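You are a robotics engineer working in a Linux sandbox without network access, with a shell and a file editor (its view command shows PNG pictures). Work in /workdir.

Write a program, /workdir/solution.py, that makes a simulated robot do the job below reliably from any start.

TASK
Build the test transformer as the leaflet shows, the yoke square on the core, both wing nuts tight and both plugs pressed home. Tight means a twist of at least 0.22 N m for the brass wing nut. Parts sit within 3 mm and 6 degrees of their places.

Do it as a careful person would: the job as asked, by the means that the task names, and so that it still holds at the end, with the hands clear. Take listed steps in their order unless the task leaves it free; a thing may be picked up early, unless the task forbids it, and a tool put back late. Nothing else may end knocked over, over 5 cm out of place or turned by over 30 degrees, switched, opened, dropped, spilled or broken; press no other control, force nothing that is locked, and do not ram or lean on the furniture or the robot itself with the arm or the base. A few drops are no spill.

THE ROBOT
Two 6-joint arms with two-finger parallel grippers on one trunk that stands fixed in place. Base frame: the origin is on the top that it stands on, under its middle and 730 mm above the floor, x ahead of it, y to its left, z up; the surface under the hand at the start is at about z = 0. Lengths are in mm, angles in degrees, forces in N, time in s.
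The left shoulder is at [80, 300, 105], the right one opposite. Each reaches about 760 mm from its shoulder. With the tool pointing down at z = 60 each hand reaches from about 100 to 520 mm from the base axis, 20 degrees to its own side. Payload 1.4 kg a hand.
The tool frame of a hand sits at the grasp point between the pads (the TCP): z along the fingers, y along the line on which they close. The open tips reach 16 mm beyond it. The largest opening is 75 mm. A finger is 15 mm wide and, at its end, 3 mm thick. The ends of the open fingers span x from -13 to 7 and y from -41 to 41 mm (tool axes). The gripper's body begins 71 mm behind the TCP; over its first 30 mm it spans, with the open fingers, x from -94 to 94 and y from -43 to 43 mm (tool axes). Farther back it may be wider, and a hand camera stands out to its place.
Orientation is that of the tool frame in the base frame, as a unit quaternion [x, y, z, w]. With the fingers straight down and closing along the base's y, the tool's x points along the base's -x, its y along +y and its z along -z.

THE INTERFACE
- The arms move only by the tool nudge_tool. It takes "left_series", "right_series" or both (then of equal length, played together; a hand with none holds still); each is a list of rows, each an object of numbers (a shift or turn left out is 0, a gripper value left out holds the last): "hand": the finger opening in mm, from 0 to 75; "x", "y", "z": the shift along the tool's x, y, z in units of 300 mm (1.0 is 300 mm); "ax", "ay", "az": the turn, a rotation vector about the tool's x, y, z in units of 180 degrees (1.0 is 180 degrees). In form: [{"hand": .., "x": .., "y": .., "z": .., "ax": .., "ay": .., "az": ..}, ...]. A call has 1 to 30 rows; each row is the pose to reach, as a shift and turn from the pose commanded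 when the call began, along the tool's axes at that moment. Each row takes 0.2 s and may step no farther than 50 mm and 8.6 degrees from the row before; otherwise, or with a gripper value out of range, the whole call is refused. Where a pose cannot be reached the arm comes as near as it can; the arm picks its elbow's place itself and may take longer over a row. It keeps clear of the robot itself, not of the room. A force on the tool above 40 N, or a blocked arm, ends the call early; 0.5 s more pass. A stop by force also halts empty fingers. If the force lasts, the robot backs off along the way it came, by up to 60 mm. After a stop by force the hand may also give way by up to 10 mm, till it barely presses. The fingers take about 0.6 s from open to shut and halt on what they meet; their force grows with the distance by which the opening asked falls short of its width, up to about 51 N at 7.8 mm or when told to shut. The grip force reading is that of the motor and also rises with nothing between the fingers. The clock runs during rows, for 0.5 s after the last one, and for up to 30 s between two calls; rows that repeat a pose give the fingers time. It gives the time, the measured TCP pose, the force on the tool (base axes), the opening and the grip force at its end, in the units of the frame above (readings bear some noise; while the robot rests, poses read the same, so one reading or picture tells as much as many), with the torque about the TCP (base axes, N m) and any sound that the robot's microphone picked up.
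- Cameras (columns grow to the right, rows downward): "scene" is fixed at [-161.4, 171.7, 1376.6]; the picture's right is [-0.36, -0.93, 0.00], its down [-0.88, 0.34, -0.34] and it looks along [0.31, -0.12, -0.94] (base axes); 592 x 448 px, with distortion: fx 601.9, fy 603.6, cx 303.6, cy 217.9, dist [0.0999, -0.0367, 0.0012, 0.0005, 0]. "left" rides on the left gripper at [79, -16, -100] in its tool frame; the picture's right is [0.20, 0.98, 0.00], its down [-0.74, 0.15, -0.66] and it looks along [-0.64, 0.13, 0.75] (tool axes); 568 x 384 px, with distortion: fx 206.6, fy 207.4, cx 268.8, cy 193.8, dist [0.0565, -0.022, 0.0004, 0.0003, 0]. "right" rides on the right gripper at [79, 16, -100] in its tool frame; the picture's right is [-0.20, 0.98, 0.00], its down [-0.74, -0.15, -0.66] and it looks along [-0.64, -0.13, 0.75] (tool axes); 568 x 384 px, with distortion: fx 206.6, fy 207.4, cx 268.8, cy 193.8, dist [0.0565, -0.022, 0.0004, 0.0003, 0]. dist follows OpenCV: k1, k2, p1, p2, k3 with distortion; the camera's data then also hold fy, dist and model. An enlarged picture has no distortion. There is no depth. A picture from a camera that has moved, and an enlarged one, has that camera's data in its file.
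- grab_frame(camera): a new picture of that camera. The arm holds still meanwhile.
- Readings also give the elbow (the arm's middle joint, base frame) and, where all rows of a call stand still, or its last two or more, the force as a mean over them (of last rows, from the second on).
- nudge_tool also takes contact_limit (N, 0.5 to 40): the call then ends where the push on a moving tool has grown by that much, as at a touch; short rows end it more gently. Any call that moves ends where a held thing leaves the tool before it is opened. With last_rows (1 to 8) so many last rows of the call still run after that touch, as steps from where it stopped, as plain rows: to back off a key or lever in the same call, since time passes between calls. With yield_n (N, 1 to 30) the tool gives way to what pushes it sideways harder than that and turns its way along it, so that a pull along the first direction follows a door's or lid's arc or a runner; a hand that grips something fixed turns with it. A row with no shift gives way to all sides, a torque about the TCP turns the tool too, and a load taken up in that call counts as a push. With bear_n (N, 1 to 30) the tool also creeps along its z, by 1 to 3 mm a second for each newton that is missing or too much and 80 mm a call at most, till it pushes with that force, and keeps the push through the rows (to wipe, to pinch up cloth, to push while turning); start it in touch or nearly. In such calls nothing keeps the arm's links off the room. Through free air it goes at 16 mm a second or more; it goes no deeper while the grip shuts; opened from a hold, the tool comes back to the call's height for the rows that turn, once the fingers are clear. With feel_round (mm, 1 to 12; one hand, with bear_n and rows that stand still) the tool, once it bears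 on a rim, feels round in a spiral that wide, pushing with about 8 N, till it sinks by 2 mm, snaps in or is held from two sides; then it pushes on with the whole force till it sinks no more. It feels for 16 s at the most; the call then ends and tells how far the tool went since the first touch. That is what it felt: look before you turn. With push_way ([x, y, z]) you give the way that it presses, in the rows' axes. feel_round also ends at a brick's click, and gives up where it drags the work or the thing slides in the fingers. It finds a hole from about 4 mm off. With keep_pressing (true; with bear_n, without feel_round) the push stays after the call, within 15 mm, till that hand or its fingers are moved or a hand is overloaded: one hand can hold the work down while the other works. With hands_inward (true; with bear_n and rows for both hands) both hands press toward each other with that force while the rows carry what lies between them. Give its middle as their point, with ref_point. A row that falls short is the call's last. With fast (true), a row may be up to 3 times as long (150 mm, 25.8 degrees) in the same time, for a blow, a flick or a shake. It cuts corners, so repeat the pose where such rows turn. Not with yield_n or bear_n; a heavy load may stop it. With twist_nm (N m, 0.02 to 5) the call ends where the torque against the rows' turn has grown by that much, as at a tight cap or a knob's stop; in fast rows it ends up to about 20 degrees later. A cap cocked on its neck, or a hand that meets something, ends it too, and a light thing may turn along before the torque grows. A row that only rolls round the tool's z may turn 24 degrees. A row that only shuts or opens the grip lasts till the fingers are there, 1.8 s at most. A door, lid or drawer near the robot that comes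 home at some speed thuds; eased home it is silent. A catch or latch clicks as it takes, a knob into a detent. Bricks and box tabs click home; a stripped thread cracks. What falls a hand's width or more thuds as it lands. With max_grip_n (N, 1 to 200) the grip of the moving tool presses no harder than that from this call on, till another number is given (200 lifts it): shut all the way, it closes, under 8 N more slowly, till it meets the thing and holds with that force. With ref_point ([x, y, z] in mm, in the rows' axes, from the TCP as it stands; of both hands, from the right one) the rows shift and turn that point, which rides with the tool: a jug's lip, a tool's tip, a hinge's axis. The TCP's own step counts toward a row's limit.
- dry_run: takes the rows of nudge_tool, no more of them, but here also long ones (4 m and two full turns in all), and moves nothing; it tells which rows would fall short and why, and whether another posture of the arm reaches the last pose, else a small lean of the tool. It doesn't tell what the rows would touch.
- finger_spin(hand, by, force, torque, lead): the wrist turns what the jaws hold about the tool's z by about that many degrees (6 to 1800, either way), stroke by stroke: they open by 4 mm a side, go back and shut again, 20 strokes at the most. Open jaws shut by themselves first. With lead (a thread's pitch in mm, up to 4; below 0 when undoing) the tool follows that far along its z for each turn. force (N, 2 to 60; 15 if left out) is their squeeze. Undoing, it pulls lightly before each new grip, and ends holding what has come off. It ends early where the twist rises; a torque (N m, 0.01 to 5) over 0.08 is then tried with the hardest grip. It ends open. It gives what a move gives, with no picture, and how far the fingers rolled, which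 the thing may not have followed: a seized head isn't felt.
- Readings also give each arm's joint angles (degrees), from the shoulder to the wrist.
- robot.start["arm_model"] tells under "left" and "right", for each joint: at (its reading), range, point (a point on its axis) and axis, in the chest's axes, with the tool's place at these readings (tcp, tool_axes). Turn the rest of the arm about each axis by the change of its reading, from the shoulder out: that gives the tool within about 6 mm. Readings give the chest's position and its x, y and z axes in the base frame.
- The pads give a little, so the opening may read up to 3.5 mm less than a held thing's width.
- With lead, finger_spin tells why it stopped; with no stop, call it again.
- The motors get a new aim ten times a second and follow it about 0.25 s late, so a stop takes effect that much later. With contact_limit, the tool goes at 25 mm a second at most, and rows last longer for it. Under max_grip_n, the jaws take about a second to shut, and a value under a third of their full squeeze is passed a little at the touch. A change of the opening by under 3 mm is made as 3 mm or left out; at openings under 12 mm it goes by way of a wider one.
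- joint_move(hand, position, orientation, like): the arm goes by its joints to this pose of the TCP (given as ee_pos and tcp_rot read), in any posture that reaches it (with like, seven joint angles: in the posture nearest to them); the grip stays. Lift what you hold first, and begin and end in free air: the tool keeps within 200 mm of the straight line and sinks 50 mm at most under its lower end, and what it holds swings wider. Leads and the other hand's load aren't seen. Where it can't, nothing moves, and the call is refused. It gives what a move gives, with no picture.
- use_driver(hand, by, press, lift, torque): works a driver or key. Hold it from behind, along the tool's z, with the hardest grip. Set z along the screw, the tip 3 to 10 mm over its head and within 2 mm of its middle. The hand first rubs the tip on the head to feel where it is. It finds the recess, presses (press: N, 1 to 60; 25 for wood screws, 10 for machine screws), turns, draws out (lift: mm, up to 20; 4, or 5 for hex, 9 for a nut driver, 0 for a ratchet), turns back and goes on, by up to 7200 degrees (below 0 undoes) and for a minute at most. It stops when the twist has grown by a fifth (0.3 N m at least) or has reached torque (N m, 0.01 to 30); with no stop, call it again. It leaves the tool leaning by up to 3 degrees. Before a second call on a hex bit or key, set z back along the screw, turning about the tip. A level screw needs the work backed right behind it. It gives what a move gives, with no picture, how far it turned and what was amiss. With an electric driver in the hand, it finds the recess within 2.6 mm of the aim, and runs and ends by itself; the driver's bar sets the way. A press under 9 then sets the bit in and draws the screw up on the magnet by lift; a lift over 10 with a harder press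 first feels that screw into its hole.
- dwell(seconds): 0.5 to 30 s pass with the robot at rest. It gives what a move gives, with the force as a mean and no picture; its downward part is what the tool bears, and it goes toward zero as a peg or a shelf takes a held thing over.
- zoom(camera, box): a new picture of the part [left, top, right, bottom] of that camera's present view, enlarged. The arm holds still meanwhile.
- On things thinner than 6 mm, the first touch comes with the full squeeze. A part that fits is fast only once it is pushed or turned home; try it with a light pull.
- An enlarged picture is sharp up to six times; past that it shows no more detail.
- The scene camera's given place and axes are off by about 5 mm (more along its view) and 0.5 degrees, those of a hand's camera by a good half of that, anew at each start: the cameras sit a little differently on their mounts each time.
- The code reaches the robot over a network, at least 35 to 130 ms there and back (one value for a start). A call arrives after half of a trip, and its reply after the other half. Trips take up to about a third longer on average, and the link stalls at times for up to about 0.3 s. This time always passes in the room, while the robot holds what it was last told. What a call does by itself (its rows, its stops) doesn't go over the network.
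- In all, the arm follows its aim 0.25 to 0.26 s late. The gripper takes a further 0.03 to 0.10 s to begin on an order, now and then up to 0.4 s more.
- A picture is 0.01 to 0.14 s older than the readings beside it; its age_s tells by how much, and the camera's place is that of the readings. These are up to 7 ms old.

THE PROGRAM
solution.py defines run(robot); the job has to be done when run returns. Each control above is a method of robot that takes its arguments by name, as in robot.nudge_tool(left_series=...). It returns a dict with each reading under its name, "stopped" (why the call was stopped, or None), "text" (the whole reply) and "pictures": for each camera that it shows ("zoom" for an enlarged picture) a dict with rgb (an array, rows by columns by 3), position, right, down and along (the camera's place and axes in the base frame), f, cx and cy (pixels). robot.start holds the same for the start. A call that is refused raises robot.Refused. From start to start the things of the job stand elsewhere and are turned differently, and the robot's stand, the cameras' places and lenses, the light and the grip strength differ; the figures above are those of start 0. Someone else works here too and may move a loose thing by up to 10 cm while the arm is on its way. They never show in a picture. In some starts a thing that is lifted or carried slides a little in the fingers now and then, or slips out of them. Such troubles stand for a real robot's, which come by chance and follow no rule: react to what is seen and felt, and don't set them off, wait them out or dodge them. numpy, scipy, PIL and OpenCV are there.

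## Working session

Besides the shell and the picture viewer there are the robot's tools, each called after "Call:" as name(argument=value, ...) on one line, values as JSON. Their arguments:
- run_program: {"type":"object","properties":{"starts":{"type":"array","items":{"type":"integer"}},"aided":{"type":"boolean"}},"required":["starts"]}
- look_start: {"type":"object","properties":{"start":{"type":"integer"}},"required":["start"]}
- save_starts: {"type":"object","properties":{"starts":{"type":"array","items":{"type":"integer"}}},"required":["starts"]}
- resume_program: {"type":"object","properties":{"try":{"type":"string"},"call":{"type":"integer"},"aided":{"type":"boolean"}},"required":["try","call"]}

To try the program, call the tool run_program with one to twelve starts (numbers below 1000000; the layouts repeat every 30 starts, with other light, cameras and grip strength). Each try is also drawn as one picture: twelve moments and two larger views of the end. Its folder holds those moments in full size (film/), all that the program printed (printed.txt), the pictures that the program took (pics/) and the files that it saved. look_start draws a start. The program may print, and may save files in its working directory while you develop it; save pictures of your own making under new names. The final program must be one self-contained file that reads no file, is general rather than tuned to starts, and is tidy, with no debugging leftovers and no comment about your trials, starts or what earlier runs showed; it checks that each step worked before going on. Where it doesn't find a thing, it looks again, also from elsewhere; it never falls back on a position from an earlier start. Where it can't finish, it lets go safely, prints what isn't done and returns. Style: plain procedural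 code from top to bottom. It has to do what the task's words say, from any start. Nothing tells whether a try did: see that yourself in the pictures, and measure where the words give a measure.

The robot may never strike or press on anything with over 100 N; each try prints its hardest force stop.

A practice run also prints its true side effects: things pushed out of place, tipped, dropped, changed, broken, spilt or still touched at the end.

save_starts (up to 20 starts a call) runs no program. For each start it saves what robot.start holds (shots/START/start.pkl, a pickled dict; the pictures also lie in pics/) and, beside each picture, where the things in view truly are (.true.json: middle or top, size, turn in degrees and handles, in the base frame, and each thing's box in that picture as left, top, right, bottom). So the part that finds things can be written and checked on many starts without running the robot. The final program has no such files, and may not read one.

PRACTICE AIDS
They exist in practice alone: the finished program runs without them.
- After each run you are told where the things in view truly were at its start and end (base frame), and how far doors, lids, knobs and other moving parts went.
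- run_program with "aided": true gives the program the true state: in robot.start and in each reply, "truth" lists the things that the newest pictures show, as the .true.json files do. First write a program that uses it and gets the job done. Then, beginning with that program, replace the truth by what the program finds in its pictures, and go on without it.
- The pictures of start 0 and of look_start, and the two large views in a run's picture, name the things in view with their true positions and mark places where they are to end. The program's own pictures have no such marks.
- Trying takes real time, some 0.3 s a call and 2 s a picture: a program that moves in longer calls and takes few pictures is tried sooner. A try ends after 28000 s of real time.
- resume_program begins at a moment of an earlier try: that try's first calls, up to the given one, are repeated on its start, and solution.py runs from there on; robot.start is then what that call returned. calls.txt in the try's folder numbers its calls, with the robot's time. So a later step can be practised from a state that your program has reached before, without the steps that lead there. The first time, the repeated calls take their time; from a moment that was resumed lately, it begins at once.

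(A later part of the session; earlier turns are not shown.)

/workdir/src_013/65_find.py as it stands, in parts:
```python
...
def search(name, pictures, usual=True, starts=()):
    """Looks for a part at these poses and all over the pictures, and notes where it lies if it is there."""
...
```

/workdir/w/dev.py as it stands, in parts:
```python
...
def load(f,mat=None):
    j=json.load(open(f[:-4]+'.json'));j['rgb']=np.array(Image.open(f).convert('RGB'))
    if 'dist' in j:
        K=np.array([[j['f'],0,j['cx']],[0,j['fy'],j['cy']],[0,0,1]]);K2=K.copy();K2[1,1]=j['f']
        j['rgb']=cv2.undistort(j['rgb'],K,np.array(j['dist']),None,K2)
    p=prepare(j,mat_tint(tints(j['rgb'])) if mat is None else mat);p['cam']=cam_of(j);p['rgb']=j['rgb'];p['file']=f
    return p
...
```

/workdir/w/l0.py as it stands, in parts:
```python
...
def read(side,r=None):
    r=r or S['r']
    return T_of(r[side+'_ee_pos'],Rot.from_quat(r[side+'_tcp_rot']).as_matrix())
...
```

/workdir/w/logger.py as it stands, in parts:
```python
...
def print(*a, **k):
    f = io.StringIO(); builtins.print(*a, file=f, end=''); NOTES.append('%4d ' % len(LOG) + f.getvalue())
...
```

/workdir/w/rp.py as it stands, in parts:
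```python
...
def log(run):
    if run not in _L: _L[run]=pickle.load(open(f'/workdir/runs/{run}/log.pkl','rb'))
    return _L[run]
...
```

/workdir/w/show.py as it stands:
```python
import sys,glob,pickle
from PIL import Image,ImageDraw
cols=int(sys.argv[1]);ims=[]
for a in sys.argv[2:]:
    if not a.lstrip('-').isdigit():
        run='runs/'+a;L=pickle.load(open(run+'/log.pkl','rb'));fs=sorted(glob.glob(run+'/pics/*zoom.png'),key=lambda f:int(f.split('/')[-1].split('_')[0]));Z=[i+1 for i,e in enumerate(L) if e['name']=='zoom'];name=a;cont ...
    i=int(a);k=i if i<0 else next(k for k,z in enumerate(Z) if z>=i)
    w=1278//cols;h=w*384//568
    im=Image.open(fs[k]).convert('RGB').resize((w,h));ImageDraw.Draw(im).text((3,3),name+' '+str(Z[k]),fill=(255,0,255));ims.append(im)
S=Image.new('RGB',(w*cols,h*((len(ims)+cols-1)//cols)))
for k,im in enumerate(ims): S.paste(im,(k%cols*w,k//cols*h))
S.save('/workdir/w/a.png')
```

View /workdir/w/a.png

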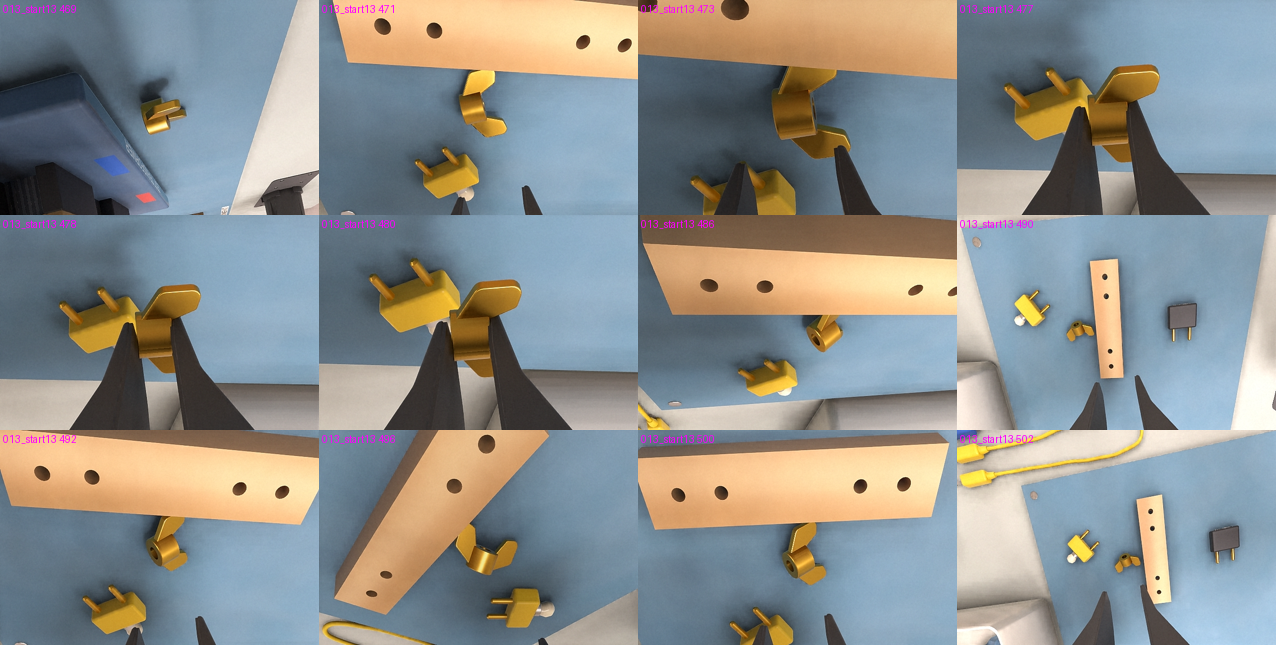

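```bash
cd /workdir && cat w/tab.py | head -30; python3 w/tab.py 013 | cut -c1-260; python3 w/tab.py 012 | cut -c1-260
```

```text
import re,sys,glob,collections
out=collections.defaultdict(list)
for d in sorted(glob.glob('/workdir/runs/%s_start*'%sys.argv[1]),key=lambda d:int(d.split('start')[-1])):
    n=d.split('start')[-1];cur=None
    def flush(res):
        global cur
        if cur and cur['dabs']+(res=='X'): out[cur['kind']].append('%s:%s%s%s d%d%s'%(n,cur['side'][0],cur['tilt'],'' if cur['final'] else '~',cur['dabs'],res))
        cur=None
    for l in open(d+'/notes.txt'):
        m=re.search(r'PLAN (.*) (left|right) (True|False) tilt \d+ > (\d+)',l)
        if m: flush('?');cur=dict(kind=m[1].split()[-1] if 'plug' not in m[1] else m[1],side=m[2],final=m[3]=='True',tilt=m[4],dabs=0)
        elif cur and ' dab ' in l: cur['dabs']+=1
        elif 'WRONG place' in l: flush('X')
        elif 'DONE' in l: flush('')
for k,v in out.items(): print(k,' | '.join(v))
spacer 1:l15 d2 | 1:r15 d2 | 3:l15 d2 | 3:r10 d2 | 4:l15 d2 | 4:r15 d2 | 6:l20 d2 | 6:r20 d2 | 7:l15 d2 | 7:r30 d4 | 9:l15 d2 | 9:r15 d2 | 10:l15 d2 | 10:r35 d2 | 11:l20 d2 | 11:r15 d3 | 12:l20 d2 | 12:r15 d2 | 13:l10 d2 | 13:r15 d2 | 15:l15 d2 | 15:r15 d2 | 1
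coil 1:r45 d3 | 1:r35 d2 | 3:l35 d2 | 3:r45 d4 | 4:l35 d2 | 4:r35 d2 | 6:l35 d2 | 6:r35 d2 | 7:l35 d2 | 7:r40 d4 | 9:l45~ d0X | 9:r40 d2 | 9:r40 d2 | 10:l40 d2 | 10:r40 d2 | 11:l40 d2 | 11:r45 d2 | 12:l40 d2 | 12:r40 d2 | 13:r45 d2 | 13:r45 d2 | 15:l40 d5 | 15
plate 1:l20 d4 | 3:l20 d2 | 4:l20 d2 | 6:l25 d2 | 7:l10 d2 | 9:l20 d2 | 10:l10 d2 | 11:l20 d2 | 12:l25 d2 | 13:l10 d2 | 15:l15 d2? | 15:l20 d2 | 16:l20 d2
yoke 1:l20 d7 | 3:l20 d3 | 4:l20 d3 | 6:l25 d3 | 7:l15 d0X | 7:l10 d2 | 9:l25 d2 | 10:l15 d3 | 11:l25 d2 | 12:l25 d3 | 13:l15 d3 | 15:l15 d4 | 16:l20 d2
bar 1:l30 d0X | 1:l30 d3 | 3:l30 d35X | 3:l25 d32X | 3:r20 d2 | 4:l30 d34 | 6:l35 d4 | 7:l30 d7 | 9:l30 d2 | 10:l25 d9 | 11:l30 d4 | 12:l35 d5 | 13:l20 d32X | 13:l20 d32X | 13:r30 d35 | 15:l25 d32X | 15:l25 d3 | 16:l25 d2
bridging plug 1:r45 d5 | 4:r45 d6? | 6:r45 d5 | 7:l55 d15 | 9:r45 d4? | 10:r45 d6 | 11:r45 d3 | 12:l45 d3 | 16:r40 d32X
lamp plug 1:r45 d5 | 4:l45 d3 | 6:r50 d5X | 6:l45 d3X | 7:r45 d3 | 9:r40 d3 | 10:r45 d3 | 11:r45 d3 | 12:l45 d3
nut 1:r30 d2X | 1:r30 d2 | 3:r35 d3 | 4:r61~ d0X | 4:r63~ d0X | 6:r25 d2 | 6:r20 d3 | 7:r61~ d0X | 7:l20 d3 | 9:r30 d0X | 9:r30 d4 | 9:r20 d2 | 10:l30 d1X | 10:r45 d0X | 10:l20 d4 | 10:r61~ d0X | 12:r25 d18? | 12:r25 d0X | 15:r40 d4 | 15:r61~ d0X | 15:r60~ d0X
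spacer 0:l10 d2 | 0:r15 d2 | 2:l15 d2 | 2:r20 d9? | 2:r20 d2 | 5:l20 d2 | 5:r15 d2 | 8:l15 d2 | 8:r15 d10? | 14:l15 d2 | 14:r20 d2 | 19:l15 d2 | 19:r15 d2
coil 0:l40 d5 | 0:l40 d2 | 2:l35 d2 | 2:r40 d2 | 5:l35 d2 | 5:r35 d2 | 14:r45 d3 | 14:r35 d3 | 19:l35 d2 | 19:l40 d2
plate 0:l15 d2 | 2:l20 d2 | 5:l20 d2 | 14:l15 d2 | 19:l20 d2
yoke 0:l15 d2 | 2:l20 d2 | 5:l45 d3 | 14:l20 d2 | 19:l20 d3
bar 0:l25 d32? | 0:l25 d9 | 2:l30 d10 | 5:l30 d32? | 5:r30 d18? | 5:r30 d6? | 5:r35 d8 | 14:l25 d3 | 19:l30 d6
nut 0:l45 d1? | 2:l45 d3? | 19:r35 d3
```

```bash
cd /workdir && awk '/DONE lamp plug/{f=1} f' runs/013_start7/notes.txt | grep -vE "pair|SNAP|at part|twist|nut on stud|press |pushed in|stand met|nut at|sits" | head -40 | cut -c1-120; grep -E "FELL" runs/01[23]_*/notes.txt | cut -c1-120; ls runs/013_start7 | head -30 | tr '\n' ' '; cat runs/013_start7/printed.txt | tail -5 | cut -c1-300
```

```text
 407  665.0 DONE lamp plug
 407  665.0 PLAN left nut right False tilt 2 > 62 width 11 to [ 240.63 -107.67   15.74]
 409  669.2 search left nut met 0.78 like 0.88 seen 1.00 n 113
 409    elsewhere (np.float64(16.49570033823668), np.float64(38.63616839029171))
 409  669.2 WENT WRONG pick left nut
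 409  669.2 PLAN left nut right False tilt 19 > 55 width 11 to [ 240.63 -107.67   16.29]
 411  673.2 search left nut met 0.71 like 0.88 seen 1.00 n 133
 413  676.4 see left nut met 0.76 like 0.92 seen 0.87 n 180
 415    closed left nut 10.6 of 11
 417  681.1 held left nut met 0.67 like 0.86 seen 0.57 n 86
 417    moved in hand [-1.7 -0.1 -1.4 -0.2  6.7  0.7]
 419  684.7 held left nut met 0.61 like 0.89 seen 0.60 n 89
 419    moved in hand [-0.  -0.1  0.1  0.   0.  -0. ]
 420    borne 1.0 [ 0.3  -0.25  1.78  0.36  0.32  0.25]
 424  692.7 PLAN left nut left True tilt 20 > 20 width 34 to [303.54 192.77 160.5 ]
 427  702.2 search left nut met 0.78 like 0.91 seen 1.00 n 157
 427    elsewhere (np.float64(25.327937359647375), np.float64(102.58729362589732))
 427  702.2 WENT WRONG pick left nut
 427  702.2 PLAN left nut right False tilt 20 > 55 width 11 to [ 240.63 -107.67   16.29]
 430  714.0 search left nut met 0.73 like 0.86 seen 1.00 n 127
 432  716.4 see left nut met 0.65 like 0.90 seen 0.85 n 178
 434    closed left nut 11.5 of 11
 436  721.2 held left nut met 0.56 like 0.87 seen 0.56 n 87
 436    moved in hand [-1.8  0.2 -1.4 -0.1  0.5  0.5]
 438  725.0 held left nut met 0.61 like 0.88 seen 0.56 n 88
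 438    moved in hand [ 0.2 -0.  -0.1 -0.1 -0.6  0.2]
 439    borne 1.0 [ 0.51  0.26  2.29  0.64 -0.22  0.37]
 443  733.6 PLAN left nut left True tilt 20 > 20 width 34 to [303.54 192.77 160.5 ]
 446  743.1 search left nut
 446  743.1 WENT WRONG pick left nut
 449  752.1 search left nut
 451  756.3 search left nut
 453  760.7 search left nut
 463 HEARD heard: thud
 480  799.8 search holder met 0.81 like 0.85 seen 0.88 n 118
 480  799.8 search left nut met 0.81 like 0.87 seen 1.00 n 78
 480  799.8 search right nut
 480  799.8 search right nut
 480  799.8 PLAN left nut right False tilt 9 > 61 width 11 to [ 240.69 -107.7    15.74]
 482  821.4 search left nut met 0.82 like 0.86 seen 1.00 n 130
runs/012_start0/notes.txt: 359  664.6 FELL left nut [330.87  96.62 165.91]
runs/012_start19/notes.txt: 112  213.8 FELL blue coil [ 402.6  -151.65   60.2 ]
runs/012_start19/notes.txt: 247  518.3 FELL left nut [ 432.39 -252.28  158.21]
runs/012_start19/notes.txt: 334  700.4 FELL right nut [343.12 -91.58 159.48]
runs/012_start2/notes.txt: 283  490.9 FELL left nut [346.3  138.34 169.28]
runs/012_start5/notes.txt: 162  280.8 FELL yoke [386.75 189.61 107.91]
runs/012_start5/notes.txt: 559  882.5 FELL left nut [346.28  35.29 183.8 ]
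runs/013_start1/notes.txt: 107  229.7 FELL red coil [269.73 196.73 107.73]
runs/013_start10/notes.txt: 390  601.1 FELL left nut [ 321.99 -159.75   40.73]
runs/013_start16/notes.txt: 108  240.4 FELL red coil [359.41 223.35  89.86]
runs/013_start3/notes.txt: 280  448.3 FELL bar [401.87 218.89  68.45]
runs/013_start7/notes.txt: 193  367.3 FELL yoke [388.9  279.3  133.91]
calls.txt film film.png log.pkl notes.txt pics printed.txt solution.py state_105.pkl state_115.pkl state_124.pkl state_138.pkl state_150.pkl state_163.pkl state_175.pkl state_184.pkl state_197.pkl state_208.pkl state_218.pkl state_230.pkl state_250.pkl state_253.pkl state_267.pkl state_278.pkl state_319.pkl state_328.pkl state_339.pkl state_349.pkl state_360.pkl state_377.pkl  463 HEARD heard: thud
 490  836.6 WENT WRONG place left nut
 499  854.0 WENT WRONG pick left nut
 621 CAPPED
 621 SNAP end t 1107.4
```

```bash
cd /workdir && python3 w/show.py 4 013_start7 413 417 419 427 432 436 438 446 449 451 453 461 && python3 - <<'E'
import pickle
L=pickle.load(open('/workdir/runs/013_start7/log.pkl','rb'))
for i in (438,439,440,441,442,443,444,458,460,462,464):
    r=L[i]['reply']
    if 'left_ee_pos' in r: print(i+1,L[i]['name'],list(L[i]['args'])[0],r['left_ee_pos'],r['right_ee_pos'],r['right_grip_width'],r['right_ft_force'])
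E
```

```text
439 nudge_tool right_series [242.0, 429.5, 262.3] [234.8, -116.6, 22.6] 11.2 [-0.9, -0.5, 3.2]
440 nudge_tool right_series [242.0, 429.5, 262.3] [235.3, -116.8, 22.9] 11.2 [-3.7, 1.7, 0.8]
441 nudge_tool right_series [242.0, 429.5, 262.3] [235.9, -115.2, 25.5] 18.2 [1.1, 0.2, -0.4]
442 nudge_tool right_series [242.0, 429.5, 262.3] [232.2, -129.0, 33.4] 18.2 [-0.2, 1.5, -1.1]
443 nudge_tool right_series [241.9, 429.5, 262.3] [232.1, -131.1, 92.4] 18.2 [-0.5, 0.1, -1.5]
444 nudge_tool right_series [241.9, 429.5, 262.2] [244.1, -427.6, 263.1] 18.2 [-0.2, 1.3, -1.7]
445 nudge_tool left_series [232.2, -104.7, 93.3] [244.1, -427.7, 263.3] 18.2 [-1.5, 0.4, -3.2]
459 nudge_tool left_series [373.9, 385.1, 179.9] [242.9, -426.9, 265.7] 18.2 [-0.4, -0.5, -0.2]
461 nudge_tool left_series [369.2, 499.4, 181.2] [242.9, -426.9, 265.8] 18.2 [0.5, 0.2, -1.2]
463 nudge_tool left_series [225.3, 492.9, 181.5] [242.9, -427.0, 265.9] 18.2 [0.0, 0.1, -1.7]
465 nudge_tool left_series [245.5, 376.9, 174.9] [242.9, -427.0, 265.9] 18.2 [0.0, 0.0, -1.4]
```

View /workdir/w/a.png

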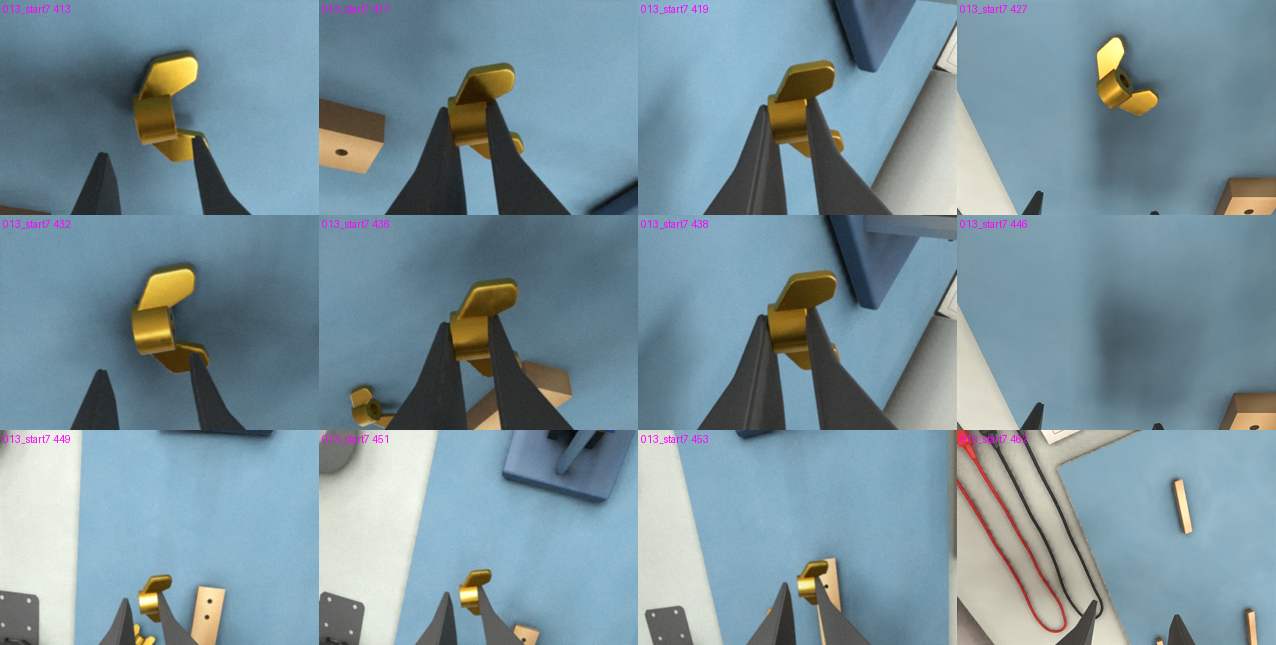

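```bash
cd /workdir/w && cat > v6.py <<'E'
from rp import *
import re
for d in sorted(glob.glob('/workdir/runs/013_start*')):
    run=d.split('/')[-1];N=open(d+'/notes.txt').read().split('\n');L=log(run);cur=None
    for i,l in enumerate(N):
        m=re.search(r'PLAN (\w+ nut) (\w+) False tilt (\d+) > (\d+) width 11',l)
        if m: cur=m;mv=''
        elif 'PLAN' in l or 'WRONG' in l: cur=None
        if cur and 'moved in hand' in l and not mv: mv=l[l.index('['):]
        if cur and 'borne' in l:
            c=int(l[:4]);side=cur[2];nxt=[x for x in N[i+1:i+14] if re.search('search|elsewhere|closed|PLAN',x)][:4]
            o=L[c+1]['args'][side+'_series'][-1].get('hand');w=[L[k]['reply'].get(side+'_grip_width') for k in(c,c+1,c+2,c+3)]
            res='ELSE' if any('elsewhere' in x for x in nxt[:3]) else 'GONE' if any(x.strip().endswith(cur[1]) for x in nxt[:2]) else 'ok'
            print(run[4:],c,side[0],cur[3],cur[4],mv,l[l.index('['):][:20],'open',o,w,res,[x[x.index('('):].replace('np.float64','')[:30] for x in nxt[:3] if 'elsewhere' in x]);cur=None
E
python3 v6.py
```

```text
start1 494 r 24 60 [-1.8 -0.1 -1.5  0.   0.5  0.6] [-0.5  -0.62  1.92   open 24.0 [10.8, 23.5, 23.8, 23.8] ok []
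start1 609 r 20 60 [ 0.3 -0.3  0.4  0.   0.3 -0.2] [1.09 0.66 2.7  0.49 open 24.0 [10.2, 24.0, 24.2, 24.2] ok []
start10 579 r 29 61 [-2.7  0.1 -1.5 -0.3 -0.7  0.6] [-1.16  0.48  2.71 - open 24.0 [10.5, 24.2, 24.6, 24.6] ok []
start11 567 r 9 61 [ 0.2  0.  -0.3 -0.4  1.   0.3] [-9.91 -3.94  1.22 - open 24.0 [10.0, 24.0, 24.0, 24.0] ok []
start13 559 l 6 63 [-0.2  0.2 -0.8  0.6  0.3 -0. ] [ 0.84  1.14  2.13 - open 22.0 [10.2, 22.3, 22.3, 22.3] ok []
start15 363 r 5 61 [-1.7 -0.1 -1.8 -0.1  3.9 -0.3] [-0.3   0.08  1.73   open 24.0 [10.3, 24.1, 24.2, 24.2] ok []
start3 423 r 10 61 [-3.5  0.  -1.8 -0.2  3.8  1. ] [ 0.84 -1.83  2.74   open 24.0 [10.4, 24.4, 24.4, 24.4] GONE []
start6 217 r 6 61 [-3.8  0.  -0.   0.1 -0.3 -0.7] [-0.29 -1.19 -1.46 - open 24.0 [10.2, 24.0, 24.2, 24.2] ok []
start6 294 r 19 60 [ 1.  -0.3  0.6  0.1  1.  -0.4] [ 0.16 -0.38 -0.22   open 24.0 [10.1, 23.9, 24.1, 24.1] ok []
start7 420 r 19 55 [-1.7 -0.1 -1.4 -0.2  6.7  0.7] [ 0.3  -0.25  1.78   open 24.0 [10.6, 23.7, 23.7, 23.7] ELSE ['((25.327937359647375), (102.58']
start7 439 r 20 55 [-1.8  0.2 -1.4 -0.1  0.5  0.5] [ 0.51  0.26  2.29   open 18.0 [11.2, 18.2, 18.2, 18.2] GONE []
start7 510 r 6 62 [-0.9 -0.3 -0.4 -0.2 -0.5 -0.2] [ 0.13 -0.75  1.01   open 20.0 [10.2, 19.8, 20.2, 20.2] ok []
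start9 493 r 4 61 [ 2.4 -0.2 -0.2 -0.1 -1.6 -0. ] [ 2.11 -2.76  0.99 - open 24.0 [10.0, 23.9, 24.0, 24.0] ok []
```

```bash
cd /workdir && python3 - <<'E'
import glob,re
for f in sorted(glob.glob('runs/013_*/notes.txt')+glob.glob('runs/012_*/notes.txt')):
    N=open(f).read().split('\n');out=[]
    for i,l in enumerate(N):
        if re.search('WRONG|FELL|PUSH|Traceback|STOPPED',l):
            prev=N[i-1][4:].strip()
            if 'nut' in l or 'plug' in l or ('STOPPED' in l): continue
            out.append(l[:4].strip()+' '+re.sub(r'\s+',' ',l[12:]).replace('WENT WRONG ','')[:24]+' <'+re.sub(r'np.float64|\d{8,}','',prev)[6:42].strip())
    if out: print(f[5:-10],' | '.join(out))
E
```

```text
012_start0 289 bar <pair stand met 0.94 like 0.50 seen 0 | 440 ck (most recent call las <bot refused a call: row 8 steps fart
012_start19 112 blue coil <STOPPED stopped in row 5 (right hand | 112 FELL blue coil [ 402.6 - <WENT WRONG blue coil
012_start2 96 right spacer <held right spacer met 0.51 like 0.56 | 106 right spacer <ere ((14.), (0.))
012_start5 162 yoke <STOPPED stopped in row 8 (left hand) | 162 FELL yoke [386.75 189.61 <WENT WRONG yoke | 168 yoke <see yoke met 0.27 like 0.25 seen 1.0 | 279 bar <pair stand met 0.85 like 0.09 seen 0 | 310 bar <held bar met 0.53 like 0.37 seen 0.7 | 381 bar <pair stand met 0.67 like -0.00 seen | 444 bar <pair stand met 0.94 like 0.54 seen 0 | 462 bar <held bar met 0.57 like 0.33 seen 0.6 | 491 bar <held bar met 0.62 like 0.35 seen 0.6
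012_start8 106 right spacer <held right spacer met 0.45 like 0.44 | 117 right spacer <see right spacer met 0.56 like 0.41 | 128 right spacer <right spacer 0.0 of 48 | 137 right spacer <right spacer 0.0 of 48 | 146 right spacer <right spacer 0.0 of 48 | 155 right spacer <right spacer 0.0 of 48 | 164 right spacer <right spacer 0.0 of 48 | 173 right spacer <right spacer 0.0 of 48 | 182 right spacer <right spacer 0.0 of 48 | 207 right spacer <right spacer 0.0 of 48 | 216 right spacer <right spacer 0.0 of 48 | 225 right spacer <right spacer 0.0 of 48 | 234 right spacer <right spacer 0.0 of 48
013_start1 107 pick red coil <STOPPED stopped in row 5 (right hand | 107 FELL red coil [269.73 19 <WENT WRONG pick red coil | 236 place bar <ver bar t 473.8
013_start13 94 pick red coil <see red coil met 0.82 like 0.80 seen | 260 place bar <pair stand met 0.37 like 0.20 seen 0 | 352 place bar <pair stand met 1.00 like -0.08 seen
013_start15 67 pick right spacer <see right spacer met 0.46 like 0.39 | 317 place bar <pair stand met 1.00 like 0.00 seen 0
013_start16 108 place red coil <STOPPED stopped in row 6 (left hand) | 108 FELL red coil [359.41 22 <WENT WRONG place red coil | 129 pick red coil <see red coil met 0.23 like 0.38 seen
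013_start3 264 place bar <pair stand met 0.86 like 0.00 seen 0 | 280 pick bar <STOPPED stopped in row 5 (left hand) | 280 FELL bar [401.87 218.89  <WENT WRONG pick bar | 367 place bar <pair stand met 0.78 like 0.10 seen 0
013_start6 156 pick yoke <see yoke met 0.01 like 0.00 seen 1.0
013_start7 193 place yoke <STOPPED stopped in row 12 (left hand | 193 FELL yoke [388.9 279.3 1 <WENT WRONG place yoke
013_start9 95 place red coil <in hand [-0.1 -0.   0.1  0.2 -0.6  0
```

```bash
cd /workdir && grep -h settle runs/013_start*/printed.txt | cut -c1-150 | sort | uniq -c; cat /tmp/ed1.py | head -8; grep -n "leeway(" src/*.py | wc -l; grep -n "stand_pose()" src/*.py | cut -c1-150; grep -n '"last"' src/*.py | cut -c1-140; cat w/t8.py | head -40
```

```text
     10 settle Cap()
      1 settle [ 0.    0.1  -0.1  -0.13  0.04  0.08] [ 0.1   0.2  -0.1  -0.02  0.01  0.11]
      1 settle [0.  0.1 0.  0.  0.  0. ] [0.  0.1 0.1 0.  0.  0. ]
import re
def sub(f,a,b,n=1):
    s=open('src/'+f).read()
    assert s.count(a)>=1,(f,a)
    assert n==0 or s.count(a)==n,(f,a,s.count(a))
    open('src/'+f,'w').write(s.replace(a,b))
# 1 match
sub('25_paint.py','''    """Fits a model that is near this pose: by its edges, and unless that is good, by its paints first."""
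9
src/30_arm.py:76:def stand_pose():
src/30_arm.py:99:    slopes[:, 36:] = -carry(inv(pose) @ stand_pose())[:, [0, 1, 5]]
src/30_arm.py:105:    stiffness, before = np.linalg.inv(spread(*ARM_DOUBT, *ARM_DOUBT, 1e4, 1e4, 30)), stand_pose()
src/30_arm.py:112:                miss, rows = to_six(inv(stand_pose()) @ pose), slice(0, 6)
src/30_arm.py:124:            part["pose"] = stand_pose() @ inv(before) @ part["pose"]
src/40_room.py:54:    found = [(ROOM, stand_pose()), (FOREARM, other[2]), (WRIST, other[6])]
src/65_find.py:52:        S["parts"]["stand"].update(seat=EYE, pose=stand_pose())
src/65_find.py:74:    picture = enlarge(side, around(apply(inv(camera_at(side)) @ stand_pose(), about), radius))
src/65_find.py:75:    doubt = 2 * sight_doubt(side, picture["joints"], stand_pose())
src/65_find.py:76:    fit = match(S["parts"]["stand"]["shape"], inv(camera_of(picture)) @ stand_pose(), picture,
src/65_find.py:90:        if (count < 3 or not tips) and go_and_see(side, apply(stand_pose(), (-10, 0, 60)), (260, 230, 200), unit(np.array(way))):
src/65_find.py:97:    return stand_pose()[:2, 3] + np.array([(-150 - margin, -445 - margin), (185, 445 + margin)])
src/65_find.py:167:        target = apply(stand_pose(), (x, y, MAT))
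src/65_find.py:212:    return "left" if point[1] > stand_pose()[1, 3] else "right"
src/65_find.py:235:        side, (x, y, _) = near_side(part["last"]), apply(inv(stand_pose()), part["last"])
src/70_grips.py:86:    over_mat = abs(start[1, 3] - stand_pose()[1, 3]) < 425
src/70_grips.py:112:    far_side = (start[1, 3] + goals[goal][1, 3] - 2 * stand_pose()[1, 3]) * (-1 if side == "left" else 1)
src/70_grips.py:119:    places = np.array([stand_pose() @ shift(x, y, 25) for x in range(-115, 111, 25) for y in range(-385, 386, 35)])
src/75_handle.py:38:    return (np.abs(apply(inv(stand_pose()), pose[:3, 3])[:2]) < (60, 115)).all()
src/75_handle.py:323:        see_stand(eye, (0, 0.6 * (goal - stand_pose())[1, 3], 100), 125)
src/80_nuts.py:9:    part, (_, y, z) = S["parts"][name], apply(inv(stand_pose()), near[:3, 3])
src/80_nuts.py:11:    picture = enlarge(side, around(apply(inv(camera_at(side)) @ stand_pose(), (0, y, z)), 38))
src/80_nuts.py:16:        poses = back @ scatter(stand_pose() @ shift(0, y, z) @ turn("z", angle), np.c_[grid, 0 * grid])
src/80_nuts.py:23:    seen = inv(back @ stand_pose()) @ fit["pose"]
src/80_nuts.py:25:    part["pose"] = stand_pose() @ shift(0, y, seen[2, 3]) @ turn("z", bearing(seen[:2, 0])) if fit["worth"] > 0.5 else None
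src/80_nuts.py:26:    return None if part["pose"] is None else stand_pose() @ seen
src/90_build.py:27:        seat = inv(stand_pose()) @ part["pose"] if done else None
src/90_build.py:35:        part["pose"] = stand_pose() @ part["seat"]
src/65_find.py:16:    S["parts"] = {name: {"kind": kind, "shape": SHAPES[kind], "pose": None, "seat": None, "last": None,
src/65_find.py:234:    if part["last"] is not None:
src/65_find.py:235:        side, (x, y, _) = near_side(part["last"]), apply(inv(stand_pose()), part["last"])
src/75_handle.py:70:    part["last"] = planned[:3, 3]
src/75_handle.py:196:    part["last"] = before[:3, 3]
src/75_handle.py:209:    part.update(pose=None, last=part["last"] + way)
import sys; sys.path.insert(0,'/workdir/w')
import dev
from dev import *
import types,time
KIND={'fibre spacer':'spacer','red coil':'red coil','blue coil':'blue coil','insulating plate':'plate','iron yoke':'yoke','clamp bar':'bar','brass wing nut':'nut','bridging plug':'bridging plug','lamp plug':'lamp plug'}
def world(n):
    begin(types.SimpleNamespace(start=start_of(n%30)));S['errors'][36:38]=offset(n)+(345,0);S['parts']['stand'].update(seat=EYE,pose=stand_pose());P=S['parts']
    for s in SIDES: S[s]['joints']=S[s]['aim']=PARKED[s]
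    P['holder']['pose']=shift(*(offset(n)+(370,-335)),10);P['plate rack']['pose']=shift(*(offset(n)+(280,335)),10);P['bar rack']['pose']=shift(*(offset(n)+(455,270)),10)
    for t in sorted(truth(n),key=lambda t:-t['centre'][1]):
        if t['name'] not in KIND: continue
        kind=KIND[t['name']];name=[k for k in KINDS if KINDS[k]==kind and P[k]['pose'] is None][0];sh=SHAPES[kind]
        R=turn('z',t['yaw']+90)@(turn('y',t['tilt'])@turn('z',19.5*(kind=='nut')*(-1)**(n%2)) if t['tilt']>45 else EYE)
        pose=shift(*t['centre'])@R@shift(*-sh['corners'].mean(0));r=at_rest(kind,pose);P[name]['pose']=pose if r is None else r
def tl(T): return '%+.0f/%.0f'%(np.degrees(np.arccos(-T[2,2]))*np.sign(-T[2,0]),bearing(-T[:2,0]))
if __name__=='__main__':
  for n in map(int,sys.argv[1:]):
    world(n);P=S['parts'];line='';t0=time.time()
    Q=lambda k:[turn('z',a) for a in range(0,360,k)]
    for name,seat,k,entry in[('left spacer',shift(0,42,54),90,66),('right spacer',shift(0,-42,54),90,66),('red coil',shift(0,42,62),360,58),('blue coil',shift(0,-42,62),360,58),('plate',shift(0,0,112),180,8),('yoke',shift(0,0,120),180,0),('bar',shift(0,0,146),180,22),('left nut',shift(0,90,166),30,2),('right nut',shift(0,-90,166),30,2),('bridging plug',shift(-36.1,42,120),180,8),('lamp plug',shift(-36.1,-42,120),180,8)]:
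        goals=np.array([stand_pose()@seat@q for q in Q(k)]);line+=' | '+name.split()[-1 if 'first' in name or 'second' in name else 0][:3]
        for it in range(4*(P[name]['pose'] is not None)):
            m,final=plan(name,goals,entry)
            if m is None: line+=' NONE';break
            side,g,w,goal=m;line+=' %s %s>%s'%(side[0],tl(P[name]['pose']@g),tl(goal@g));P[name]['pose']=goal
            if final: break
        P[name]['pose']=goals[0]
    print(n,'%.0fs'%(time.time()-t0),line,flush=True)
```

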